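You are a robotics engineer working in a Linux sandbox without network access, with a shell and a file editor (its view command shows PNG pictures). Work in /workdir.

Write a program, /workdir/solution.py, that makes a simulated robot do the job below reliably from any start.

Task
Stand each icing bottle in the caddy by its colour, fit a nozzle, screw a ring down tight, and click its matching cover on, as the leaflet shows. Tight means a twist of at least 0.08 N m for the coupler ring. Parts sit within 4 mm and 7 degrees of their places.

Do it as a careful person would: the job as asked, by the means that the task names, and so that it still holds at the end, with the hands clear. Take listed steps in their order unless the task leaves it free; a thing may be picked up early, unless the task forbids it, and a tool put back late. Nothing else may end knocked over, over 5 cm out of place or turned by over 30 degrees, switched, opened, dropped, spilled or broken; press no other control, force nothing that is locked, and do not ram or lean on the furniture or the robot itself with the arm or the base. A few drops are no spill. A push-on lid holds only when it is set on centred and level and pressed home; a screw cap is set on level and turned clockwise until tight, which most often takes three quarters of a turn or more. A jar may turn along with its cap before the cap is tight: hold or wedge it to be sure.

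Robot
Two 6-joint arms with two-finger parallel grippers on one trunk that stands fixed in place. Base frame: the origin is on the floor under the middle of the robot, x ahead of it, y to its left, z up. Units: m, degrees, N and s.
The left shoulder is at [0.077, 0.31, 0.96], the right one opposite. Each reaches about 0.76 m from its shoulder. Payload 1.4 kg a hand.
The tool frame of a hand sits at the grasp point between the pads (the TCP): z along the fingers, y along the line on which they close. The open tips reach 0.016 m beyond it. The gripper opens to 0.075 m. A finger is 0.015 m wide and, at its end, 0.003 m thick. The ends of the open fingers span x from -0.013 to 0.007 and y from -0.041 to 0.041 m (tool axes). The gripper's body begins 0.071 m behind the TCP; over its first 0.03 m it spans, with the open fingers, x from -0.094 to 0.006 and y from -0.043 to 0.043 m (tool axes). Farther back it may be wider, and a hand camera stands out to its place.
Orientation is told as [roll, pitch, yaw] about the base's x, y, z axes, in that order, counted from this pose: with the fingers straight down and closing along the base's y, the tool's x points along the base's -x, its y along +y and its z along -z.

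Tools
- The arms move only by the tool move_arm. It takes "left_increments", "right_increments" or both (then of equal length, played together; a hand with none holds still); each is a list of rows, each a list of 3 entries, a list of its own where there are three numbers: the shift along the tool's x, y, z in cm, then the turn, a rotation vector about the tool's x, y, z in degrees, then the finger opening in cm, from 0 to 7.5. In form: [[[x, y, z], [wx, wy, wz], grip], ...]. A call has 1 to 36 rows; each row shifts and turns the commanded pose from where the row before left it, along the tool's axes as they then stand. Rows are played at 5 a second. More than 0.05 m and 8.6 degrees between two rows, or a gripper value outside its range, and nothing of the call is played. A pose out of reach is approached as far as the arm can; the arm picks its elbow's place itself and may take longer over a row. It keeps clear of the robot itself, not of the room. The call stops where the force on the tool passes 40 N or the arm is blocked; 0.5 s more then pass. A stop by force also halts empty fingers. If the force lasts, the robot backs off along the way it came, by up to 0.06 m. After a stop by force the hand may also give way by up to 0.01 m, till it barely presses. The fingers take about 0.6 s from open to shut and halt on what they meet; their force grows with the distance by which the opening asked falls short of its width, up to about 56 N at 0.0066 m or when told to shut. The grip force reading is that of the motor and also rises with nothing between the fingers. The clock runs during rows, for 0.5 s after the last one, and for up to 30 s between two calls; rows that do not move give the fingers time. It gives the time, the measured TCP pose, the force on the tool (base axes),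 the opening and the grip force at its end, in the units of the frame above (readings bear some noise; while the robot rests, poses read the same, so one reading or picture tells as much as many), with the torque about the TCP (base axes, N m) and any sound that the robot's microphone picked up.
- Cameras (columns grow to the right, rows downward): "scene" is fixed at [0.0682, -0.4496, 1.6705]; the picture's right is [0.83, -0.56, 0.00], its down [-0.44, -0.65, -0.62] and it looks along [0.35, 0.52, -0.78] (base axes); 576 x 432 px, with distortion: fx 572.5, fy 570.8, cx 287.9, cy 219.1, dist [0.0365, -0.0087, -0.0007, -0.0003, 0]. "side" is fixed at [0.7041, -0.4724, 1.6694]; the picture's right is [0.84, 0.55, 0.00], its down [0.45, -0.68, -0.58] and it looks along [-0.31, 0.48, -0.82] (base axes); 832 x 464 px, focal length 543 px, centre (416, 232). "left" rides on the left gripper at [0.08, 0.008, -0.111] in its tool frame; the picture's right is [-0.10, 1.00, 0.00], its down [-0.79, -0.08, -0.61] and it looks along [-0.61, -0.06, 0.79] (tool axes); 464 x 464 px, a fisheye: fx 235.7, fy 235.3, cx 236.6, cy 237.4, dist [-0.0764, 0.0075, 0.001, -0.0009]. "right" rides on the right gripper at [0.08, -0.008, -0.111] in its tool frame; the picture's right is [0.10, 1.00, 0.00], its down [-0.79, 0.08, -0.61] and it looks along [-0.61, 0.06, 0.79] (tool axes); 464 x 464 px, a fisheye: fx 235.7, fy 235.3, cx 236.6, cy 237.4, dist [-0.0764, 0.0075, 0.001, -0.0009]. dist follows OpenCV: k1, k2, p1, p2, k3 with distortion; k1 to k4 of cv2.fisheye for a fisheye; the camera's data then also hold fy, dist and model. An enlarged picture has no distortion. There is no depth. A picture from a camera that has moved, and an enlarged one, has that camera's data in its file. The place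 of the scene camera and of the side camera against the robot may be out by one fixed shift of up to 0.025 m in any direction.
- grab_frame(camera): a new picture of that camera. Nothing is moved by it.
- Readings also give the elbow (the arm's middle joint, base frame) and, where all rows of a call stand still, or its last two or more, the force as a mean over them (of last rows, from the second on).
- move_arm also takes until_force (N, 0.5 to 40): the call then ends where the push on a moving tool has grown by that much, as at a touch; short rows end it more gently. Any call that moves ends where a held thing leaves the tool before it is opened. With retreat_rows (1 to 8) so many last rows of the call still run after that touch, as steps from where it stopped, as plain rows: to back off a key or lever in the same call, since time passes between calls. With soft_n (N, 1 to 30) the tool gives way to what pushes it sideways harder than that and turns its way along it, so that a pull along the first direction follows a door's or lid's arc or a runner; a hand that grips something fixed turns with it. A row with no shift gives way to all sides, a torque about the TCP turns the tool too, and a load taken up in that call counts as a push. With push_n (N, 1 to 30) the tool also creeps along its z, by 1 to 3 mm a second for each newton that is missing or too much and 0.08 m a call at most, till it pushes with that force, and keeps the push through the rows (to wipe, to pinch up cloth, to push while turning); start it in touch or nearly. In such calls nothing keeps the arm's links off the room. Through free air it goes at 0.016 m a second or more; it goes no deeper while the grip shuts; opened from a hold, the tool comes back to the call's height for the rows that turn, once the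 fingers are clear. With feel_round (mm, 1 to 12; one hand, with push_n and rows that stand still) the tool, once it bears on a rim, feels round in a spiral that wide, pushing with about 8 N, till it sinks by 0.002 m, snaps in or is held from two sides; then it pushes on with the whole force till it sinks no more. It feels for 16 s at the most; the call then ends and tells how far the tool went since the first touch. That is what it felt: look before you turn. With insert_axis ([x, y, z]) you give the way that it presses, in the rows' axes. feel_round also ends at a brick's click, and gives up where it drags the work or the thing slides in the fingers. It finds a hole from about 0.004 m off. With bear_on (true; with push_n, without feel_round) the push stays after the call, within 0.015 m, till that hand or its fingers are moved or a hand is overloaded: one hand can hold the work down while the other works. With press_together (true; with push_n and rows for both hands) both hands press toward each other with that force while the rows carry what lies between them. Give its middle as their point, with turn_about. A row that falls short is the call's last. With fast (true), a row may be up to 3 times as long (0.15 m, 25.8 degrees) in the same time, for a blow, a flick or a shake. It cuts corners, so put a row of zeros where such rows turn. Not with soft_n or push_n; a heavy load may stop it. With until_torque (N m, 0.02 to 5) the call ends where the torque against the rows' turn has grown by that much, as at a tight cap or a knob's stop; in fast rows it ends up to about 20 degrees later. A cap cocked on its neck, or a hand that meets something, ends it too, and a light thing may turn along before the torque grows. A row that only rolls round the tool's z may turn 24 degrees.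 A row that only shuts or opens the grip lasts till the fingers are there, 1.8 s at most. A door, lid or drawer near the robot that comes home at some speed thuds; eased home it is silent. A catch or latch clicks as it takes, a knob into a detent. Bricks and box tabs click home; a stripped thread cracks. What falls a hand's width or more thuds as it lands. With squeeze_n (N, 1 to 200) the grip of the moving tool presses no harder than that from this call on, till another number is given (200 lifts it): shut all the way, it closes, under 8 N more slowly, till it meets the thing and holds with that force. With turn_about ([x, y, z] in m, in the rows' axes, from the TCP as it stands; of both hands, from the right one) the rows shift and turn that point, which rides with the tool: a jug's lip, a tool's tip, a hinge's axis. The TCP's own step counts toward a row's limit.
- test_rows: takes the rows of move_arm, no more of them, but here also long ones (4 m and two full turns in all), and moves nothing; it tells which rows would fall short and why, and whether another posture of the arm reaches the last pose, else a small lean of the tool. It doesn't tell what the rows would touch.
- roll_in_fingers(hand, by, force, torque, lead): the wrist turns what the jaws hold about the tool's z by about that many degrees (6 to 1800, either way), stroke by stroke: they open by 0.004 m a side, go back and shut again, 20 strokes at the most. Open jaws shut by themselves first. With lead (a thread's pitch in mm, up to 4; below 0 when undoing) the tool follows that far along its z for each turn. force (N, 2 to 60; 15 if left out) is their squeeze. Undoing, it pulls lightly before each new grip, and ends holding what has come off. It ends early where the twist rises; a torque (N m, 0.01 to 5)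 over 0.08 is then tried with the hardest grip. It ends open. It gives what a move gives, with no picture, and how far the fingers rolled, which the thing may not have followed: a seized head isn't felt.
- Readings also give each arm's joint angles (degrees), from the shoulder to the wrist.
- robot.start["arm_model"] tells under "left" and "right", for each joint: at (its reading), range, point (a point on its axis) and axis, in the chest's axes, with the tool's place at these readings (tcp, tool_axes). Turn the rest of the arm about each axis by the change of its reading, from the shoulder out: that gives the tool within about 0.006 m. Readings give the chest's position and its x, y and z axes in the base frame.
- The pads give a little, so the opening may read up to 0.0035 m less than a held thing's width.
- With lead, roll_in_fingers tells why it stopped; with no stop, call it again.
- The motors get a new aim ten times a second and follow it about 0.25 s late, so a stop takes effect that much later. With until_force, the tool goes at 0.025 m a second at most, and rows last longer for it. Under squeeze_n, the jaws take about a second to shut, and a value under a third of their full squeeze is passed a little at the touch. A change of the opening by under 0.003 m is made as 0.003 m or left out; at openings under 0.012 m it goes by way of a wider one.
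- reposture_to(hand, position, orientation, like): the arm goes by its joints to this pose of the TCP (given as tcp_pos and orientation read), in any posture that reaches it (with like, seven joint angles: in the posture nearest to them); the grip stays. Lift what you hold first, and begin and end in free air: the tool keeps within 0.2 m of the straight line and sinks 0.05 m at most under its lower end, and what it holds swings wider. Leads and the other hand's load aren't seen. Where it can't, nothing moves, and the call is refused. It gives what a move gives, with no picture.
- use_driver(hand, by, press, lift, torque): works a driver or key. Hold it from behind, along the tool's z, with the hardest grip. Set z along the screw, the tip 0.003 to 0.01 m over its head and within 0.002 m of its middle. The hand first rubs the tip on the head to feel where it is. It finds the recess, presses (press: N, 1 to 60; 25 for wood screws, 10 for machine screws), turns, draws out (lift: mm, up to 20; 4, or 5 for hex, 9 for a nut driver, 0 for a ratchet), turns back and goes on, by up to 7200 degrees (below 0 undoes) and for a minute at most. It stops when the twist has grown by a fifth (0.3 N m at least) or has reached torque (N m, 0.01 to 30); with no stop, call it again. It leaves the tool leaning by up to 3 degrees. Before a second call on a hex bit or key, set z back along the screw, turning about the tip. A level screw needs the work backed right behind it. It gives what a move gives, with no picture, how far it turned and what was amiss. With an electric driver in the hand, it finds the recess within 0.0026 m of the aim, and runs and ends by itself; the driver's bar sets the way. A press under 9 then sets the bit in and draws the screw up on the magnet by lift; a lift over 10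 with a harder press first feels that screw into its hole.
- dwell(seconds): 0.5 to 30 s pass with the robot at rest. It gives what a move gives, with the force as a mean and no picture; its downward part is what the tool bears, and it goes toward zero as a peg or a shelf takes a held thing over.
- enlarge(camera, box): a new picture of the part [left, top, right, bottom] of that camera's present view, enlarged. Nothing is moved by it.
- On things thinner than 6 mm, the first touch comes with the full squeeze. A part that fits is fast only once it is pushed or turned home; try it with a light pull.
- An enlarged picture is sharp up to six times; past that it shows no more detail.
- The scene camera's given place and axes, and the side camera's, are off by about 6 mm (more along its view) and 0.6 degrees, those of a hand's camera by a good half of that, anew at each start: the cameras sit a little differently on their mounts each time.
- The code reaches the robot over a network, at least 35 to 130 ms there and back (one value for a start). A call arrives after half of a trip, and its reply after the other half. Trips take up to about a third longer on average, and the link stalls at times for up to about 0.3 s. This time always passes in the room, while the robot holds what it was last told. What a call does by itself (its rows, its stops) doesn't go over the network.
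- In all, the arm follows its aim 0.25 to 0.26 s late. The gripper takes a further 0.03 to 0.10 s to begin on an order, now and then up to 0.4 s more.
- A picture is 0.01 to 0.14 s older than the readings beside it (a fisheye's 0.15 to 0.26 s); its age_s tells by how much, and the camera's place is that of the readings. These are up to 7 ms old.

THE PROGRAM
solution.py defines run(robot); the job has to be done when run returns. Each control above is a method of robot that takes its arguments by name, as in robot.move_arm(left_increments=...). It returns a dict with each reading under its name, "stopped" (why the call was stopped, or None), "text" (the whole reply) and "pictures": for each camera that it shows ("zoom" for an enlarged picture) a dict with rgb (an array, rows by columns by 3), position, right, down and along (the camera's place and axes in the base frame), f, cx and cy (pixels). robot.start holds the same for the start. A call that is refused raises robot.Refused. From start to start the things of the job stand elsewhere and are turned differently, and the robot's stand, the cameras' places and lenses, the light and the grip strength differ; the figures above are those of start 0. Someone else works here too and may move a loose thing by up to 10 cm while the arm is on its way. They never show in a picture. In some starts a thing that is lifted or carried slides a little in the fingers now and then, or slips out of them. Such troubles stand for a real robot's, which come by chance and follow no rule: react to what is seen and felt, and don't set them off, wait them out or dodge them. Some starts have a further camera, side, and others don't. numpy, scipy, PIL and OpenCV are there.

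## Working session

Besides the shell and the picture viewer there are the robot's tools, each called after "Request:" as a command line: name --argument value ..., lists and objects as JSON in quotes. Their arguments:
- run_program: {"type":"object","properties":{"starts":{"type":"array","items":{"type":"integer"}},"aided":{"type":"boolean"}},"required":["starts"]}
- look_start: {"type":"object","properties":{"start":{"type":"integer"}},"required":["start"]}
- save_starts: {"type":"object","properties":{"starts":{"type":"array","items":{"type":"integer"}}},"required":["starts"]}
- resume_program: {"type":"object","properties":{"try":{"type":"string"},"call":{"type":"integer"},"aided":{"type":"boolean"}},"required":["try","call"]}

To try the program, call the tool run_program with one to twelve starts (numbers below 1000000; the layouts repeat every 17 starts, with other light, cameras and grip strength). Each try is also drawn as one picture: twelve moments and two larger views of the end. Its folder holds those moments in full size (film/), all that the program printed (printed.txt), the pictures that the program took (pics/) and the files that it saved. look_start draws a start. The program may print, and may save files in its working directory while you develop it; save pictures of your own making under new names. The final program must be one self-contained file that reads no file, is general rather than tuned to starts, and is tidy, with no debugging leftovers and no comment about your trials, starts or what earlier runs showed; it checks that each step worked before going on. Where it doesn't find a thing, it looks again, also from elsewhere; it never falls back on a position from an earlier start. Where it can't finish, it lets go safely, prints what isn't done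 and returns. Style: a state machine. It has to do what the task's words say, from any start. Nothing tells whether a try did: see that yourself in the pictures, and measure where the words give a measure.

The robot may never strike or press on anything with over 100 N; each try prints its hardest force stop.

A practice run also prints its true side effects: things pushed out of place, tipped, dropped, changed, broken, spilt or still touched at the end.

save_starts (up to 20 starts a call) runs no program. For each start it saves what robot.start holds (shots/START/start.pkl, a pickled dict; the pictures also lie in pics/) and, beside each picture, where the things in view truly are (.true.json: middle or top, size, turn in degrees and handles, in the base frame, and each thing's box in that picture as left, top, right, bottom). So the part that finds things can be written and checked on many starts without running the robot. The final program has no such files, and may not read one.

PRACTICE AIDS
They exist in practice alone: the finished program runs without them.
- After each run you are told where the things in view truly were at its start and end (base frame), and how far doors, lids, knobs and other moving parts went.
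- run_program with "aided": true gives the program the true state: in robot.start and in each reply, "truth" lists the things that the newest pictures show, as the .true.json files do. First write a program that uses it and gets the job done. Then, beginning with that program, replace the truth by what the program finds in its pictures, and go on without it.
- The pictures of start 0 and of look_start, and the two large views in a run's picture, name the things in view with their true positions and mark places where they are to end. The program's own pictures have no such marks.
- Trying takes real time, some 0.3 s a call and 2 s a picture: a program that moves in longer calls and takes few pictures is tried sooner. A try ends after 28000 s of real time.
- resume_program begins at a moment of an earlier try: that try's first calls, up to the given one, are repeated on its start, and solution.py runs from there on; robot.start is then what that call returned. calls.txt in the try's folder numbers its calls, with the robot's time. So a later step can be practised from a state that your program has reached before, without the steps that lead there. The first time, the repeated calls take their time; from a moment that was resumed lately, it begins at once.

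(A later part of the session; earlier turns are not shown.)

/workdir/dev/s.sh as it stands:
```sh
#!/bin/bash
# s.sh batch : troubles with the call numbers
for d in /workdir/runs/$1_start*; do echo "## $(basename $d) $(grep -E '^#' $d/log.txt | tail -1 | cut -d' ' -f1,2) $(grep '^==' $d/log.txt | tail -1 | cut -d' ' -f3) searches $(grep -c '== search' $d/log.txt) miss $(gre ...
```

```bash
cd /workdir; ls; wc -l src/*; dev/s.sh 022
```

```text
dev
pics
runs
shots
solution.py
src
src_old_ctx1
start0
view
  185 src/a_base.py
  508 src/b_vision.py
  151 src/c_filter.py
  180 src/d_arm.py
  229 src/e_world.py
  220 src/f_plan.py
  489 src/g_job.py
 1962 total
## 022_start108 #1620 t2085.4 real3178 searches 4 miss 27
   #1376  press: the pink cover does not click
   #1412  press: the pink cover does not click
   #1418  lower: the pink bottle is not seen where it should be
   #1426  lower: the pink bottle is not seen where it should be
   #1434  lower: the pink bottle is not seen where it should be
   #1442  lower: the pink bottle is not seen where it should be
   #1450  lower: the pink bottle is not seen where it should be
   #1458  lower: the pink bottle is not seen where it should be
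## 022_start109 #1584 t2115.8 real3019 searches 6 miss 36
   #603  lower: the ring is held up 4 mm over its place
   #969  lower: the ring is held up 4 mm over its place
   #1238  press: the yellow cover does not click
   #1244  lower: the yellow bottle is not seen where it should be
   #1252  lower: the yellow bottle is not seen where it should be
   #1294  press: the yellow cover does not click
   #1299  lower: the yellow cover is not seen where it should be
   #1304  lower: the yellow cover is not seen where it should be
   #1313  lower: the yellow cover is not seen where it should be
   #1319  lower: the yellow cover is not seen where it should be
   #1584  fetch: the yellow cover is not where it was
## 022_start110 #1144 t1578.1 real2417 searches 1 miss 3
   #1144  All four bottles are fitted.
## 022_start111 #1305 t1621.4 real2528 searches 2 miss 13
   #129  lower: the green bottle is held up 20 mm over its place
   #148  lower: the green bottle is held up 20 mm over its place
   #169  lower: the green bottle is held up 18 mm over its place
   #287  fetch: the nozzle is not where it was
   #627  lower: the ring is held up 4 mm over its place
   #968  lower: the ring is held up 4 mm over its place
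   #1305  All four bottles are fitted.
## 022_start112 #420 t610.8 real669 searches 6 miss 12
   #254  fetch: the green bottle is not seen where it should be
   #260  lower: the green bottle is not seen where it should be
   #272  lower: the green bottle is held up 33 mm over its place
   #278  lower: the green bottle is not seen where it should be
   #285  lower: the green bottle is not seen where it should be
   #290  lower: the green bottle is not seen where it should be
   #295  lower: the green bottle is not seen where it should be
   #300  lower: the green bottle is not seen where it should be
## 022_start113 #1237 t1617.3 real2529 searches 3 miss 4
   #995  screw: a pose is out of the left arm's reach
   #1237  All four bottles are fitted.
## 022_start114 #1145 t1563.8 real2342 searches 1 miss 2
   #1145  All four bottles are fitted.
## 022_start116 #1305 t1720.2 real2547 searches 3 miss 14
   #791  screw: the left arm stopped: stopped in row 7 (left hand): the force on the tool passed its limit at 44 N (the readings are from after the st
   #1151  carry: things have moved where the green cover is to go
   #1185  carry: things have moved where the blue cover is to go
   #1305  All four bottles are fitted.
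```

```bash
cd /workdir; cat src/g_job.py
```

```text
# ---------------------------------------------------------------- the job

class Job:
    """The state machine. Each state is a method that does one step, checks it and returns the next state."""

    OUTLOOKS = (("left", [0.30, 0.33, 0.95], 0, 22), ("left", [0.38, 0.18, 0.96], -10, 30),
                ("right", [0.33, -0.20, 0.95], 15, 24))
    PITCH, THREAD = 2.5 * MM, 900 * DEG
    RING_DOWN = 74 * MM
    COLOURS = range(4)
    AIMS = np.array([0, 0, 1.5, -1.5]) * MM      # outwards from the place, at each try with the same hold
    MOST_TRIES, MOST_TROUBLES, MOST_SEARCHES = 12, 60, 3

    def __init__(self, robot):
        self.world = World(robot)
        self.arm = self.spotter = self.part = self.grasp = self.spot = self.step = None
        self.parked, self.tries, self.searches, self.turned = set(), Counter(), Counter(), Counter()
        self.troubles, self.failures, self.hint = 0, 0, None

    def run(self):
        state = self.survey
        while state:
            try:
                state = state()
            except Trouble as trouble:
                print(f"{state.__name__}: {trouble}")
                self.troubles += 1
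                self.tries[self.step] += 1
                state = self.recover if self.troubles < self.MOST_TROUBLES else self.finish

    # ---- what stands where

    def seated(self, shape, colour):
        """The part of that shape that sits on the stack of that colour, or None."""
        if shape is BOTTLE:
            return next((t for t in self.world.parts if t.holder is self.world.caddy and t.colour == colour), None)
        bottle = self.seated(BOTTLE, colour)
        return next((t for t in self.world.parts if bottle and t.holder is bottle and t.shape is shape), None)

    def done(self, shape, colour):
        part = self.seated(shape, colour)
        return part is not None and (part.fast or shape in (BOTTLE, NOZZLE))

    def open_steps(self):
        """The steps of the leaflet's earliest stage that are still to be done and can be."""
        colours = self.COLOURS
        for shape in PARTS:
            steps = [(shape, c) for c in colours if not self.done(shape, c) and self.tries[shape, c] < self.MOST_TRIES]
            if steps:
                return steps
            colours = [c for c in colours if self.done(shape, c)]
        return []

    def seat_of(self, shape, colour):
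        """What carries the part of that step, and the part's place on it."""
        if shape is BOTTLE:
            return self.world.caddy, Pose([CADDY.HOLES[colour], 0, CADDY.FLOOR])
        return self.seated(BOTTLE, colour), Pose(UP * PARTS[shape].seat)

    def seat_site(self, shape, colour):
        carrier, place = self.seat_of(shape, colour)
        if not carrier.known:
            raise Trouble("the caddy is not where it was")
        return Site(shape, carrier.pose @ place, PARTS[shape].entry + 12 * MM, 30 if shape is COVER else 0)

    def destination(self):
        return self.spot or self.seat_site(*self.step)

    @staticmethod
    def site_of(part):
        if not part.known:
            raise Trouble(f"the {part} is not where it was")
        return Site(part.shape, part.pose, 0.022, 24 if part.holder else 0)

    # ---- moving and looking

    def travel(self, arm, goal):
        """Takes one arm over the goal at travelling height, with the other one out of its way."""
        self.park(self.world.other(arm))
        self.parked.discard(arm)
        self.arm, self.spotter = arm, None
        arm.go(*Planner(self.world).route(arm, goal), rest=1)

    def park(self, arm):
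        if arm not in self.parked:
            goal = hand_at([0.25, 0.46 * arm.sign, 0.96], attitude(0, 8 * DEG))
            arm.go(*Planner(self.world).route(arm, goal))
            self.parked.add(arm)

    def watch(self, point):
        """Sets the idle hand where its camera sees the point from the side, past its own fingers."""
        arm = self.world.other(self.arm)
        pinch = np.array([0.25, arm.sign * np.clip(arm.sign * point[1] + 0.36, 0.2, 0.46), 0.94])
        yaw = heading(point - pinch + [0.09, 0, 0]) + arm.sign * 40 * DEG
        self.parked.discard(arm)
        arm.grip = 0.015
        arm.go(*Planner(self.world).route(arm, hand_at(pinch, attitude(yaw, 10 * DEG))), rest=1)
        self.spotter = arm

    def overlook(self, point):
        """Puts the nearer hand's camera where it sees that point well."""
        arm = min(self.world.arms, key=lambda arm: arm.range(point) + (0 if arm is self.arm else 0.08))
        reach, yaw = np.clip(arm.range(point) - 0.09, 0.19, 0.46), arm.bearing(point)
        pinch = np.r_[(arm.chain.base + reach * flat(yaw))[:2], TRAVEL_Z + 0.01]
        pinch[0], arm.grip = max(pinch[0], 0.2), 0.075
        self.travel(arm, hand_at(pinch, attitude(yaw, np.interp(reach, [0.19, 0.3, 0.46], [5, 22, 30]) * DEG)))
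        return arm

    def look(self, point, radius, *needed):
        """Enlarged pictures round the point, which have to show the needed things. Returns all that they show."""
        seen = set()
        for arm in filter(None, (self.arm, self.spotter)):
            outcomes = self.world.see_all(arm, arm.photograph(point, radius))
            seen |= {thing for thing, outcome in outcomes.items() if outcome == SEEN}
        for thing in needed:
            if thing not in seen:
                raise Trouble(f"the {thing} is not seen where it should be")
        return seen

    def glide(self, pose_at, start, end, step=4 * MM, true_to=None):
        """Moves through pose_at(gap) in small steps. Returns the gap that is left if something is in the way."""
        arm = self.arm
        for gap in np.linspace(start, end, int(np.ceil((start - end) / step - 0.01)) + 1)[1:]:
            if not arm.go(pose_at(gap), step=0.006):
                return (arm.pose.p - pose_at(0).p) @ unit(pose_at(1).p - pose_at(0).p)
        for _ in range(3 if true_to else 0):
            miss = arm.pose.apply(PINCH) - pose_at(end).apply(PINCH)
            if np.linalg.norm(miss * [1, 1, 0.4]) < true_to or not arm.go(pose_at(end)):
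                break
        return None

    def sink(self, pose_at, gap):
        """Lowers the hand through pose_at(gap) till it is down or held up. Returns the gap that is left."""
        arm = self.arm
        while True:
            gap -= 3 * MM
            arm.follow(arm.readings_for([pose_at(gap)]), step=0.006)
            left = (arm.pose.apply(PINCH) - pose_at(0).apply(PINCH))[2]
            if left < 0.6 * MM:
                return left
            if arm.blocked or left - gap > 6.5 * MM:
                arm.follow([arm.read], step=0.008)
                return left

    def holds(self, part):
        return -3.8 * MM < self.arm.opening - PARTS[part.shape].width < 1.0 * MM

    def check_hold(self):
        if not self.holds(self.part):
            raise Trouble(f"the {self.part} is not between the fingers")

    # ---- states: finding things and choosing the next step

    def survey(self):
        world = self.world
        for side, pinch, yaw, tilt in self.OUTLOOKS:
            arm = getattr(world, side)
            arm.grip = 0.075
            self.travel(arm, hand_at(pinch, attitude(yaw * DEG, tilt * DEG)))
            picture = arm.photograph()
            world.take_in(arm, picture)
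        self.hint = world.small_parts_hint(arm, picture)
        return self.choose

    def likely_place(self, thing):
        """Where to begin looking: where the thing was last, or among its like."""
        if thing.last_place is not None:
            return thing.last_place
        small = thing.shape in (NOZZLE, RING, COVER)
        alike = [t.pose.p for t in self.world.known() if (t.shape in (NOZZLE, RING, COVER)) == small]
        if alike:
            return np.mean(alike, 0)
        return self.hint if small and self.hint is not None else WORK_AREA.mean(0) * [1, 0]

    def sought(self):
        return [thing for thing in self.world.unfound() if self.searches[thing] < self.MOST_SEARCHES]

    def search(self):
        """Looks the table over, patch by patch, outwards from where the thing is likely to be."""
        world, thing = self.world, self.sought()[0]
        self.searches[thing] += 1
        centre = np.r_[self.likely_place(thing)[:2], TRAY_Z]
        shifts = mesh(np.arange(-4, 5), np.arange(-8, 9), [0]) * 0.14 @ rot(self.searches[thing] * 0.5 * UP)
        patches = [centre + shift for shift in sorted(shifts, key=np.linalg.norm)]
        patches = [np.r_[max(patch[0], 0.27), patch[1:]] for patch in patches if in_work_area(patch)]
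        for patch in filter(world.near_table, patches):
            arm = self.overlook(patch)
            world.take_in(arm, arm.photograph())
            if thing.shape in (NOZZLE, RING, COVER):
                world.take_in(arm, arm.photograph(patch, 0.125))
            if thing.anchor is not None:
                self.searches[thing] = 0
                break
        return self.choose

    def choose(self):
        self.step = self.part = self.spot = None
        if self.sought():
            return self.search
        steps = self.open_steps()
        if not steps or not self.world.caddy.known:
            return self.finish
        for self.step in steps:
            self.part = self.seated(*self.step)
            if self.part:
                return self.screw
        planner, right = Planner(self.world), self.world.right
        targets = {step: self.seat_site(*step) for step in steps}
        sources = {t: self.site_of(t) for t in self.world.known() if t.shape is steps[0][0] and not t.holder}
        pairs = [(step, part) for step in steps for part in sources if part.colour in (None, step[1])]
        pairs.sort(key=lambda pair: (self.tries[pair[0]], -right.range(targets[pair[0]].foot.p),
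                                     -right.range(pair[1].pose.p)))
        for self.step, self.part in pairs:
            self.grasp = planner.direct(sources[self.part], targets[self.step])
            if self.grasp:
                return self.fetch
        for self.step, self.part in pairs:
            self.grasp, self.spot = planner.relay(sources[self.part], targets[self.step])
            if self.grasp:
                return self.fetch
        self.step, self.part = steps[0], None
        raise Trouble(f"there is no way to bring a {steps[0][0].name} to its place")

    # ---- states: bringing a part

    def reach_for(self):
        """Brings the open fingers round the part, looking three times on the way."""
        part, grasp, world = self.part, self.grasp, self.world
        arm, shape, planned = grasp.arm, part.shape, part.pose.p
        arm.grip = PARTS[shape].opening
        self.travel(arm, self.site_of(part).standoff(grasp.hold, grasp.yaw))
        whole = shape is BOTTLE or part.holder
        world.take_in(arm, arm.photograph() if whole else arm.photograph(part.middle, 0.075))
        site = self.site_of(part)
        if np.linalg.norm(site.foot.p - planned) > 0.02 or not Planner(world).rate_yaw(arm, site, grasp.hold, grasp.yaw):
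            raise Trouble(f"things have moved round the {part}")
        if shape is not BOTTLE:
            self.watch(part.middle)
        if not arm.go(site.standoff(grasp.hold, grasp.yaw), step=0.02, rest=1):
            raise Trouble(f"something is in the way over the {part}")

        def pose_at(gap):
            return self.site_of(part).tool(grasp.hold, grasp.yaw) @ Pose([0, 0, -gap])

        radius, gap = min(shape.span + 0.02, 0.06), np.linalg.norm(arm.pose.p - pose_at(0).p)
        if part not in self.look(part.middle, radius) and not part.holder:
            part.lose()
            raise Trouble(f"the {part} is not where it was")
        left = self.glide(pose_at, gap, 5 * MM, step=9 * MM)
        if left is None:
            self.look(part.middle, radius, part)
            left = self.glide(pose_at, 5 * MM, 0, step=3 * MM, true_to=1.1 * MM)
        if left is not None:
            raise Trouble(f"the fingers are held up at the {part}")

    def fetch(self):
        self.reach_for()
        arm, part = self.arm, self.part
        arm.set_grip(0, squeeze_n=PARTS[part.shape].squeeze)
        self.check_hold()
        part.grip(arm, self.world.IN_HAND)
        self.failures = 0
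        arm.go(arm.pose.shifted(UP * 0.022), step=0.008, rest=1)
        self.check_hold()
        self.look(part.middle, min(part.shape.span + 0.012, 0.06), part)
        return self.carry

    def carry(self):
        arm, part, site = self.arm, self.part, self.destination()
        self.grasp = Planner(self.world).grasp(arm, site, part.own)
        if self.grasp is None:
            self.spot = Planner(self.world).resting_place(arm, part)
            if self.spot is None:
                raise Trouble(f"the {part} cannot be set down as it is held")
            return self.carry
        self.travel(arm, site.tool(part.own, self.grasp.yaw).shifted(site.rise * UP))
        self.check_hold()
        self.world.take_in(arm, arm.photograph())
        moved = np.linalg.norm(self.destination().foot.p - site.foot.p) > 0.015
        if moved or not Planner(self.world).rate_yaw(arm, self.destination(), part.own, self.grasp.yaw):
            raise Trouble(f"things have moved where the {part} is to go")
        if not self.spot:
            self.watch(site.foot.p)
        return self.lower

    def lower(self):
        """Lines the held part up with its place by sight and lowers it till it rests there."""
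        arm, part = self.arm, self.part
        entry, needed, self.world.link.heard = 0, [part], ""
        if not self.spot:
            entry, needed = PARTS[part.shape].entry, [part, self.seat_of(*self.step)[0]]

        def pose_at(gap):
            aim = self.AIMS[self.failures % len(self.AIMS)] * flat(self.grasp.yaw)
            return self.destination().tool(part.own, self.grasp.yaw).shifted(aim + gap * UP)

        def look(*needed):
            self.check_hold()
            low, high = self.destination().foot.p - UP * 0.02, part.pose.apply(UP * min(part.shape.height, 0.06))
            self.look((low + high) / 2, np.linalg.norm(high - low) / 2 + 0.022, *needed)

        if not arm.go(pose_at(entry + 18 * MM), pose_at(entry + 14 * MM), step=0.015, rest=1):
            raise Trouble(f"something is in the way under the {part}")
        look(*needed)
        gap, left = entry + 14 * MM, None
        for stop in [entry + 5 * MM] + [12 * MM] * int(entry > 30 * MM):
            left = self.glide(pose_at, gap, stop, step=3.5 * MM) if left is None else left
            if left is None:
                look(part)
                gap = stop - 3 * MM
                left = self.glide(pose_at, stop, gap, true_to=1.0 * MM)
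        left = self.sink(pose_at, gap) if left is None else left
        if left > 3.5 * MM:
            raise Trouble(f"the {part} is held up {left / MM:.0f} mm over its place")
        return self.press if part.shape is COVER and not self.spot else self.release

    def release(self):
        arm, part, site = self.arm, self.part, self.destination()
        hold = part.own
        arm.set_grip(PARTS[part.shape].opening)
        if self.spot:
            part.put(site.foot, sigmas(2.5, 0.5, 0.5, 0))
        else:
            carrier, place = self.seat_of(*self.step)
            self.world.caddy.loosen(sigmas(0.7, 0, 0, 0.3))
            carrier.loosen(sigmas(0.7, 0, 0.2, 0))
            part.put(place, sigmas(1.3, 1.5, 2.5, 0), carrier)
        arm.go(arm.pose @ Pose([0, 0, -0.006]), site.standoff(hold, self.grasp.yaw), step=0.012, rest=1)
        return self.inspect

    def inspect(self):
        """Checks that the part stands at its place."""
        part = self.part
        centre = part.middle if self.spot else part.pose.p + UP * (0.035 if part.shape is BOTTLE else -0.004)
        radius = 0.062 if part.shape is BOTTLE else 0.045
        if part not in self.look(centre, radius):
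            self.overlook(centre)
            self.watch(centre)
            if part not in self.look(centre, radius) and not part.fast:
                part.lose()
                raise Trouble(f"the {part} is not seen where it was set down")
        if not self.spot:
            carrier, place = self.seat_of(*self.step)
            miss = part.own.p - place.p
            askew = np.linalg.norm(miss[:2]) > 3.2 * MM or abs(miss[2]) > 3 * MM or part.own.axis[2] < np.cos(5.5 * DEG)
            if askew and not part.fast:
                part.put(part.pose, sigmas(1.5, 1.5, 2, 0))
                raise Trouble(f"the {part} does not sit right")
            part.put(Pose(np.r_[part.own.p[:2], place.p[2]]), sigmas(0.5, 0.3, 0.4, 0), carrier)
        return self.choose

    # ---- states: fastening

    def bear(self, rest, force, asked):
        """Presses down from that reading till the force is felt. Returns what had to be asked for."""
        arm = self.arm
        for _ in range(3):
            arm.follow([arm.pressing(rest, asked)], step=0.007, rest=1)
            short = force - arm.value("force")[2]
            if short < 2.0:
                break
            asked += short
        return asked

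    def press(self):
        """Pushes the held cover down, ever harder and with a grip to match, till it clicks."""
        arm, link = self.arm, self.world.link
        rest, most = arm.command, min(29 + 4 * self.tries[self.step], 35)
        for asked in np.arange(6, 50, 3.5):
            force = arm.value("force")[2]
            if "snap" in link.heard or force > most:
                break
            if force > 20:
                arm.set_grip(0, squeeze_n=force + 8)
            if arm.play([arm.pressing(rest, asked)], step=0.004, rest=1):
                break
        self.part.fast = "snap" in link.heard
        arm.play([rest], step=0.007, rest=1)
        if not self.part.fast:
            raise Trouble(f"the {self.part} does not click")
        return self.release

    def swing(self, start, end):
        """True tool poses that turn the hand about the ring from one yaw to another."""
        site, count = self.site_of(self.part), int(abs(end - start) / (7.6 * DEG)) + 1
        return [site.tool(self.grasp.hold, yaw) for yaw in np.linspace(start, end, count + 1)[1:]]

    def twist(self, angle, force, asked, **options):
        """One stroke: grips the ring, bears down, turns it clockwise and lets go.

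        Returns how far the hand turned, whether the torque stopped it, and the push that had to be asked for.
        """
        arm, ring = self.arm, self.part
        arm.set_grip(0, squeeze_n=200 if force > 15 else 28)
        self.check_hold()
        start, centre = arm.pose, ring.middle
        sink = min(self.PITCH * angle / (2 * np.pi), max(ring.own.p[2] - self.RING_DOWN, 0))
        shares = np.linspace(0, 1, int(angle / (7 * DEG)) + 2)
        path = arm.readings_for([start.turned(-s * angle * UP, centre).shifted(-s * sink * UP) for s in shares])
        asked = self.bear(path[0], force, asked)
        flexed = asked * (arm.read.p - path[0].p)[2] / (arm.command.p - path[0].p)[2]
        stop = arm.play([arm.pressing(read, asked) for read in path[1:]], **options)
        if stop and "torque" not in stop:
            raise Trouble(f"the {arm.side} arm stopped: {stop}")
        turned, rest = -rotvec(arm.read.R @ path[0].R.T)[2], path[-1]
        if stop:
            # The stop has set the command to the reading of the hand as it lay flexed under the push.
            rest = path[0].turned(-turned * UP, path[0].apply(start.local(centre)))
            arm.command = arm.pressing(rest, np.clip(flexed, 0, asked))
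        arm.play([rest], step=0.009)
        arm.set_grip(PARTS[RING].width + 11 * MM)
        ring.anchor = ring.anchor.shifted(-UP * sink * turned / angle)
        ring.loosen(sigmas(0.05, 0.3, 0.1, 0))
        ring.holder.loosen(sigmas(0.6, 0, 0.1, 0))
        self.world.caddy.loosen(sigmas(0.5, 0, 0, 0.15))
        return turned, stop is not None, asked

    def screw(self):
        """Runs the ring down its thread, then turns it till it resists, bearing down so that the bottle stays."""
        ring = self.part
        self.grasp, first, last = Planner(self.world).stroke(self.site_of(ring))
        if self.grasp is None or first - last < 14 * DEG:
            raise Trouble("no hand can turn the ring")
        self.reach_for()
        arm, yaw, asked, stops, strokes = self.arm, self.grasp.yaw, {}, 0, 0
        while stops < 3:
            if self.turned[ring] > 2.2 * self.THREAD:
                self.turned[ring] = self.THREAD
                raise Trouble("the ring does not come tight")
            arm.go(*self.swing(yaw, first))
            if strokes % 2:
                self.look(ring.pose.p, 0.04)
            self.glide(lambda gap: self.site_of(ring).tool(self.grasp.hold, first), 0, 0, true_to=1.0 * MM)
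            force, options = 12, {}
            if self.turned[ring] > self.THREAD - 70 * DEG:
                force = 20 + 3 * int(np.clip((self.turned[ring] - self.THREAD) / (150 * DEG), 0, 2))
                options = {"until_torque": 0.12 if stops < 2 else 0.26}
            angle = first - last if stops < 2 else min(first - last, 45 * DEG)
            turned, stopped, asked[force] = self.twist(angle, force, asked.get(force, force), **options)
            stops = stops + 1 if stopped or stops == 2 else 0
            self.turned[ring] += turned
            yaw, strokes = first - turned, strokes + 1
        arm.go(*self.swing(yaw, self.grasp.yaw))
        arm.grip = PARTS[RING].opening
        arm.go(self.site_of(ring).standoff(self.grasp.hold, self.grasp.yaw), step=0.012, rest=1)
        ring.loosen(sigmas(0.3, 1.5, 2, 0))
        self.look(ring.pose.p, 0.045, ring)
        if ring.own.p[2] > self.RING_DOWN + 2 * MM or ring.own.axis[2] < np.cos(5.5 * DEG):
            raise Trouble("the ring resists before it is down")
        ring.fast = True
        return self.choose

    # ---- states: trouble and the end

    def recover(self):
        """Gets the hand out of whatever went wrong, with the part if it still has it."""
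        arm, part = self.arm, self.part
        arm.play([arm.read], step=0.008)
        if part and part.holder is arm:
            if self.holds(part):
                part.loosen(self.world.KNOCK)
                self.failures += 1
                if self.failures >= len(self.AIMS):
                    self.spot = Planner(self.world).resting_place(arm, part)
                if self.failures < 2 * len(self.AIMS):
                    return self.carry
            part.lose()
        elif part and part.known and not part.holder:
            part.loosen(sigmas(2, 0.5, 0.5, 0))
        if arm.grip < 0.01:
            arm.set_grip(min(max(arm.opening + 15 * MM, 0.035), 0.075))
        return self.choose

    def finish(self):
        for arm in sorted(self.world.arms, key=lambda arm: arm is not self.arm):
            try:
                self.park(arm)
            except Trouble as trouble:
                print(f"finish: {trouble}")
        undone = [f"{shape.name} of the {COLOUR_NAMES[c]} stack" for shape in PARTS for c in range(4)
                  if not self.done(shape, c)]
        print("Not done: " + ", ".join(undone) if undone else "All four bottles are fitted.")
        return None


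def run(robot):
    Job(robot).run()
```

```bash
cd /workdir; cat src/a_base.py src/c_filter.py src/d_arm.py
```

```text
from collections import Counter

import cv2
import numpy as np
from scipy.spatial.transform import Rotation

MM = 1e-3
DEG = np.pi / 180
UP = np.array([0.0, 0.0, 1.0])
TABLE_Z = 0.740
TRAY_Z = 0.744
WORK_AREA = np.array([[0.08, -0.62], [0.84, 0.68]])
FINGERS_DOWN = np.diag([-1.0, 1.0, -1.0])
PINCH = np.array([-1, 0, 12]) * MM      # where the pads meet a part, in the tool frame


# ---------------------------------------------------------------- geometry

def rot(vector):
    return cv2.Rodrigues(np.asarray(vector, float))[0]


def rotvec(matrix):
    return Rotation.from_matrix(matrix).as_rotvec()


def unit(v):
    v = np.asarray(v, float)
    return v / (np.linalg.norm(v, axis=-1, keepdims=True) + 1e-12)


def skew(v):
    return np.array([[0, -v[2], v[1]], [v[2], 0, -v[0]], [-v[1], v[0], 0]])


def mesh(*ranges):
    return np.stack(np.meshgrid(*ranges, indexing="ij"), -1).reshape(-1, len(ranges))


def evenly(count, most):
    """At most so many indices, spread evenly over count."""
    return np.linspace(0, count - 1, min(count, most)).astype(int)


def in_work_area(points):
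    return ((points[..., :2] > WORK_AREA[0]) & (points[..., :2] < WORK_AREA[1])).all(-1)


def wrap(angle):
    return (angle + np.pi) % (2 * np.pi) - np.pi


def heading(v):
    return np.arctan2(v[1], v[0])


def flat(angle):
    return np.array([np.cos(angle), np.sin(angle), 0.0])


def angle_between(a, b):
    return np.arctan2(np.linalg.norm(np.cross(a, b)), a @ b)


def turn_onto(a, b):
    """The smallest rotation that takes direction a to direction b."""
    return rot(unit(np.cross(a, b)) * angle_between(a, b))


def attitude(yaw, tilt):
    """Tool axes with a level closing line and the fingers leaning out towards yaw."""
    return rot([0, 0, yaw]) @ rot([0, -tilt, 0]) @ FINGERS_DOWN


class Pose:
    """A rigid placement: origin p and axes R."""

    def __init__(self, p=(0, 0, 0), R=None):
        self.p = np.array(p, float)
        self.R = np.eye(3) if R is None else np.array(R, float)

    def __matmul__(self, other):
        return Pose(self.p + self.R @ other.p, self.R @ other.R)

    def inverse(self):
        return Pose(-self.R.T @ self.p, self.R.T)

    def apply(self, points):
        return np.asarray(points) @ self.R.T + self.p

    def local(self, points):
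        return (np.asarray(points) - self.p) @ self.R

    def shifted(self, shift):
        return Pose(self.p + shift, self.R)

    def nudged(self, twist):
        """Shifted by twist[:3] and turned about its own origin by twist[3:]."""
        return Pose(self.p + twist[:3], rot(twist[3:]) @ self.R)

    def turned(self, vector, centre):
        turn = rot(vector)
        return Pose(centre + turn @ (self.p - centre), turn @ self.R)

    def twist_to(self, other):
        return np.r_[other.p - self.p, rotvec(other.R @ self.R.T)]

    @property
    def axis(self):
        return self.R[:, 2]


def hand_at(pinch, axes):
    return Pose(pinch - axes @ PINCH, axes)


def squared(hold):
    """The same hold, with the round part spun so that its y lies along the closing line."""
    x = unit(np.cross([0, 1, 0], hold.axis))
    return Pose(hold.p, np.c_[x, np.cross(hold.axis, x), hold.axis])


def twist_map(origin, point, axes=np.eye(3)):
    """Maps a twist about origin, given in those axes, to a base-axes twist about point."""
    return np.block([[axes, -skew(point - origin) @ axes], [np.zeros((3, 3)), axes]])


class Chain:
    """One arm's kinematics, from the robot's own arm model."""

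    JOINTS = [0, 1, 3, 4, 5, 6]
    LINK_MASS = np.array([0.1, 1.5, 1.0, 0.45, 0.4, 0.6])
    STIFFNESS = np.array([240.0, 240.0, 240.0, 21.0, 15.0, 15.0])

    def __init__(self, model, chest):
        pick = self.JOINTS
        self.points = np.array(model["point"])[pick] + chest
        self.axes = unit(np.array(model["axis"])[pick])
        self.zero = np.array(model["at"])[pick] * DEG
        self.low, self.high = np.array(model["range"])[pick].T * DEG
        self.tool = Pose(np.array(model["tcp"]) + chest,
                         Rotation.from_matrix(np.array(model["tool_axes"]).T).as_matrix())
        self.base = self.points[0]

    def forward(self, q):
        """The tool's pose, and each joint's point and axis."""
        R, t = np.eye(3), np.zeros(3)
        points, axes = np.empty((6, 3)), np.empty((6, 3))
        for i in range(6):
            points[i], axes[i] = R @ self.points[i] + t, R @ self.axes[i]
            R = R @ rot(self.axes[i] * (q[i] - self.zero[i]))
            t = points[i] - R @ self.points[i]
        return Pose(t, R) @ self.tool, points, axes

    def solve(self, goal, q):
        """Joint angles near q that give this pose, or None."""
        q = np.array(q, float)
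        for _ in range(25):
            tool, points, axes = self.forward(q)
            miss = tool.twist_to(goal)
            if np.abs(miss).max() < 2e-5:
                return q
            J = np.vstack([np.cross(axes, tool.p - points).T, axes.T])
            step = J.T @ np.linalg.solve(J @ J.T + 1e-5 * np.eye(6), miss)
            q += step * min(1.0, 0.5 / np.abs(step).max())
            q[2] = max(q[2], 16 * DEG)
        return None

    def margin(self, q):
        """How far the posture is from a joint's end or a stretched elbow."""
        return min((q - self.low).min(), (self.high - q).min(), q[2] - 26 * DEG)

    def jacobian(self, q, point):
        _, points, axes = self.forward(q)
        return np.vstack([np.cross(axes, point - points).T, axes.T])

    def pressing(self, q, force):
        """The angles to ask for, so that the soft joints stand at q and press straight down at the pinch."""
        return q - force * self.jacobian(q, self.forward(q)[0].apply(PINCH))[2] / self.STIFFNESS

    def weight_torque(self, q):
        tool, points, axes = self.forward(q)
        middles = (points + np.vstack([points[1:], tool.p])) / 2
        weights = -9.81 * self.LINK_MASS[:, None] * UP
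        return np.array([axes[i] @ np.cross(middles[i:] - points[i], weights[i:]).sum(0) for i in range(6)])


# ---------------------------------------------------------------- what is known of the arms and things

def sigmas(across, up, lean, spin):
    """Standard deviations of a twist, from mm and degrees."""
    return np.array([across * MM, across * MM, up * MM, lean * DEG, lean * DEG, spin * DEG])


class Belief:
    """One Kalman filter over the arms' errors and the poses of the things."""

    def __init__(self):
        self.x, self.P = np.zeros(0), np.zeros((0, 0))

    def add(self, doubt):
        where = slice(len(self.x), len(self.x) + len(doubt))
        self.x, self.P = np.pad(self.x, (0, len(doubt))), np.pad(self.P, (0, len(doubt)))
        self.loosen(where, np.diag(doubt))
        return where

    def loosen(self, where, root, keep=1.0):
        """Keeps that share of what is known of these states and adds the covariance root @ root.T."""
        self.x[where] *= keep
        self.P[where, :] *= np.reshape(keep, (-1, 1))
        self.P[:, where] *= keep
        self.P[where, where] += root @ root.T

    def redefine(self, where, H):
        """Lets these states stand for the errors that H draws from the whole state."""
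        change = np.eye(len(self.x))
        change[where] = H
        self.x[where], self.P = 0, change @ self.P @ change.T

    def blank(self):
        return np.zeros((6, len(self.x)))

    def update(self, H, fit, floor):
        gain = self.P @ H.T @ np.linalg.inv(np.eye(6) + fit.info @ (H @ self.P @ H.T + floor))
        self.x += gain @ fit.evidence
        self.P -= gain @ fit.info @ H @ self.P
        self.P = (self.P + self.P.T) / 2


class Thing:
    """A thing with an estimated pose, relative to its holder (an arm or another thing) if it has one."""

    def __init__(self, belief, shape, colour=None):
        self.belief, self.shape, self.colour = belief, shape, colour
        self.where = belief.add(np.zeros(6))
        self.anchor = self.holder = self.last_place = None
        self.fast = False

    def __str__(self):
        return self.shape.name if self.colour is None else f"{COLOUR_NAMES[self.colour]} {self.shape.name}"

    @property
    def known(self):
        return self.anchor is not None and (not isinstance(self.holder, Thing) or self.holder.known)

    @property
    def in_hand(self):
        return self.holder is not None and not isinstance(self.holder, Thing)

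    @property
    def own(self):
        return self.anchor.nudged(self.belief.x[self.where])

    @property
    def pose(self):
        return self.holder.pose @ self.own if self.holder else self.own

    @property
    def middle(self):
        return self.pose.apply(self.shape.middle)

    def root(self, doubt):
        """A square root of the covariance for that doubt; a thing in the hand pivots about the pinch."""
        return twist_map(PINCH, self.anchor.p, self.anchor.R) * doubt if self.in_hand else np.diag(doubt)

    def put(self, own, doubt, holder=None):
        self.anchor, self.holder = own, holder
        self.belief.loosen(self.where, self.root(doubt), keep=0.0)

    def loosen(self, doubt):
        self.belief.loosen(self.where, self.root(doubt))

    def grip(self, arm, doubt):
        """The closing pads centre the thing between them and square it; what else is known of it stays."""
        pose, tool = self.pose, arm.pose
        apart = self.sensitivity(pose.p) - arm.sensitivity(pose.p)
        self.belief.redefine(self.where, twist_map(pose.p, pose.p, tool.R.T) @ apart)
        hold = tool.inverse() @ pose
        self.anchor, self.holder = squared(Pose(hold.p * [1, 0, 1], turn_onto(UP, hold.axis * [1, 0, 1]))), arm
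        self.belief.loosen(self.where, self.root(doubt), keep=np.array([1, 0, 1, 0, 1, 0]))

    def lose(self):
        self.last_place = self.pose.p
        self.anchor = self.holder = None
        self.fast = False

    def sensitivity(self, point):
        """How the state moves the thing, as a twist about that point."""
        H = self.holder.sensitivity(point) if self.holder else self.belief.blank()
        H[:, self.where] = twist_map(self.pose.p, point, self.holder.pose.R if self.holder else np.eye(3))
        return H


class Calibration:
    """Where one arm's tool and camera truly are, for given readings."""

    STRAY = sigmas(0.6, 0.6, 0.25, 0.25)

    def __init__(self, belief, chain, mount):
        self.belief, self.chain, self.mount = belief, chain, mount
        self.stand = belief.add(sigmas(6, 6, 1.0, 1.0))
        self.offsets = belief.add(np.array([1.0, 1.0, 1.0, 2.5, 2.0, 2.0]) * DEG)
        self.sag = belief.add(np.array([0.001, 0.1, 0.15, 1.0, 1.0, 0.001]) * DEG)
        self.seat = belief.add(sigmas(2.8, 2.8, 0.35, 0.35))
        self.stray = belief.add(self.STRAY)

    def moved(self, change):
        """What the model does not explain is forgotten as the posture changes."""
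        keep = np.exp(-np.linalg.norm(change) / 0.8 - 0.01)
        self.belief.loosen(self.stray, np.diag(self.STRAY) * np.sqrt(1 - keep**2), keep)

    def bend(self, q):
        return self.belief.x[self.offsets] + self.belief.x[self.sag] * self.chain.weight_torque(q)

    def true(self, read, q):
        x, chain = self.belief.x, self.chain
        tool = chain.forward(q + self.bend(q))[0] @ chain.forward(q)[0].inverse() @ read
        return tool.turned(x[self.stand][3:], chain.base).shifted(x[self.stand][:3]).nudged(x[self.stray])

    def posture(self, goal, q):
        """The joint readings, near q, at which the tool is truly at the goal; None if there are none."""
        x = self.belief.x
        plain = goal.nudged(-x[self.stray]).shifted(-x[self.stand][:3]).turned(-x[self.stand][3:], self.chain.base)
        bent = self.chain.solve(plain, q)
        return None if bent is None else bent - self.bend(bent - x[self.offsets])

    def camera(self, tool):
        return tool @ self.mount.nudged(self.belief.x[self.seat])

    def sensitivity(self, tool, q, point):
        H, J = self.belief.blank(), self.chain.jacobian(q, point)
        H[:, self.stand] = twist_map(self.chain.base, point)
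        H[:, self.offsets] = J
        H[:, self.sag] = J * self.chain.weight_torque(q)
        H[:, self.stray] = twist_map(tool.p, point)
        return H


# ---------------------------------------------------------------- one arm

class Trouble(Exception):
    """A step did not work; the state machine decides what to do about it."""


class Link:
    """The robot, its latest readings and what it has heard."""

    def __init__(self, robot):
        self.robot, self.state = robot, robot.start
        self.arms, self.heard = [], ""

    def call(self, control, **arguments):
        try:
            reply = getattr(self.robot, control)(**arguments)
        except self.robot.Refused as refusal:
            raise Trouble(f"{control} was refused: {refusal}")
        self.heard += str(reply.get("heard", ""))
        if "left_tcp_pos" in reply:
            self.state = reply
            for arm in self.arms:
                arm.refresh()
        return reply


class Arm:
    """Moves one hand to true poses and looks through its camera.

    Rows are steps of a commanded pose that cannot be read, so the arm keeps its own reckoning of it. In free
    air that reckoning is drawn towards the reading, which also makes up for what the soft joints leave over.
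    """

    CATCH_UP = 0.5

    def __init__(self, link, belief, side):
        self.link, self.side = link, side
        start = link.state
        self.chain = Chain(start["arm_model"][side], np.array(start["chest position"]))
        self.sign = np.sign(self.chain.base[1])
        self.lens = Picture(start["pictures"][side])
        self.q = self.joints()
        self.command = self.read = self.reading()
        self.grip = min(self.opening, 0.075)
        self.model = Calibration(belief, self.chain, self.read.inverse() @ self.lens.given)
        link.arms.append(self)

    def value(self, name):
        return np.array(self.link.state[f"{self.side}_{name}"], float)

    def joints(self):
        return self.value("joint angles")[Chain.JOINTS] * DEG

    def reading(self):
        turn = Rotation.from_euler("xyz", self.value("orientation"), degrees=True).as_matrix()
        return Pose(self.value("tcp_pos"), turn @ FINGERS_DOWN)

    def refresh(self):
        self.model.moved(self.joints() - self.q)
        self.q, self.read = self.joints(), self.reading()

    @property
    def opening(self):
        return float(self.value("opening"))

    @property
    def pose(self):
        return self.model.true(self.read, self.q)

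    @property
    def camera(self):
        return self.model.camera(self.pose)

    def sensitivity(self, point):
        return self.model.sensitivity(self.pose, self.q, point)

    def camera_sensitivity(self, point):
        H = self.sensitivity(point)
        H[:, self.model.seat] = twist_map(self.camera.p, point, self.pose.R)
        return H

    def bearing(self, point):
        return heading(point - self.chain.base)

    def range(self, point):
        return np.linalg.norm((point - self.chain.base)[:2])

    def posture(self, goal):
        seed = np.r_[self.q[0] + wrap(self.bearing(goal.p) - self.bearing(self.read.p)) / self.chain.axes[0, 2],
                     np.array([30, 90, 50, 90, 0]) * DEG]
        return self.model.posture(goal, seed)

    def margin(self, goal, push=0):
        """How far that pose is within reach, as an angle; the hand has to stay off the robot's posts and trunk."""
        lens = goal.apply(self.model.mount.p)
        outward = (lens - self.chain.base) @ flat(self.bearing(goal.p))
        by_trunk = goal.p[0] < 0.17 and self.sign * goal.p[1] < 0.28
        if outward < (0.16 if lens[2] < 0.89 else 0.085) or by_trunk or self.range(goal.p) > 0.72:
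            return -1.0
        q = self.posture(goal)
        if q is None:
            return -1.0
        return min(self.chain.margin(q), self.chain.margin(self.chain.pressing(q, push)) + 2 * DEG if push else 1.0)

    def readings_for(self, goals):
        """The readings at which the tool is truly at these poses."""
        postures = [self.posture(goal) for goal in [self.pose, *goals]]
        if any(q is None for q in postures):
            raise Trouble(f"a pose is out of the {self.side} arm's reach")
        now, *others = (self.chain.forward(q)[0] for q in postures)
        return [other @ now.inverse() @ self.read for other in others]

    def rows(self, path, step, turn):
        """Rows that take the commanded pose along a path."""
        rows, here = [], self.command
        for goal in path:
            twist = here.twist_to(goal)
            count = int(max(np.linalg.norm(twist[:3]) / step, np.linalg.norm(twist[3:]) / turn)) + 1
            for _ in range(count):
                rows.append([(here.R.T @ twist[:3] / count * 100).tolist(),
                             (here.R.T @ twist[3:] / count / DEG).tolist(), self.grip * 100])
                here = here.nudged(twist / count)
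        return rows

    def play(self, path, step=0.035, turn=8 * DEG, rest=0, **options):
        """Takes the commanded pose along a path. Returns why that was cut short, or None."""
        rows = self.rows(path, step, turn) + [[[0, 0, 0], [0, 0, 0], self.grip * 100]] * rest
        for first in range(0, len(rows), 36):
            reply = self.link.call("move_arm", **{f"{self.side}_increments": rows[first:first + 36]}, **options)
            if reply["stopped"] or "out of reach" in reply["text"]:
                self.command = self.read
                return reply["stopped"] or "out of reach"
        self.command = path[-1] if path else self.command
        return None

    def follow(self, path, **pace):
        """Takes the commanded pose along a path that has to be run to its end."""
        stop = self.play(path, **pace)
        if stop:
            raise Trouble(f"the {self.side} arm stopped: {stop}")

    @property
    def blocked(self):
        """Whether something holds the hand up."""
        return (self.read.p - self.command.p)[2] > 2.2 * MM and self.value("force")[2] > 5.0

    def go(self, *goals, **pace):
        """Moves through true poses. Returns False if something holds the hand up at the end."""
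        self.follow(self.readings_for(goals), **pace)
        if self.blocked:
            return False
        self.command = self.command.nudged(self.CATCH_UP * self.command.twist_to(self.read))
        return True

    def pressing(self, read, force):
        """The command at which the hand, standing at that reading, presses straight down."""
        q = self.chain.solve(read, self.q)
        if q is None:
            raise Trouble(f"a pose is out of the {self.side} arm's reach")
        return self.chain.forward(self.chain.pressing(q, force))[0]

    def set_grip(self, opening, **options):
        self.grip = opening
        self.play([], rest=2, **options)

    def photograph(self, point=None, radius=None):
        """A whole picture, or an enlarged one of a ball round that point."""
        if point is None:
            data = self.link.call("grab_frame", camera=self.side)["pictures"][self.side]
        else:
            local = self.camera.local(point)
            half = np.clip(radius / np.linalg.norm(local) * self.lens.focal[0], 36, 110)
            middle = np.clip(self.lens.project(local), half, self.lens.size - half)
            box = [int(v) for v in np.r_[middle - half, middle + half]]
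            data = self.link.call("enlarge", camera=self.side, box=box)["pictures"]["zoom"]
        picture = Picture(data)
        self.read = picture.given @ self.model.mount.inverse()
        return picture
```

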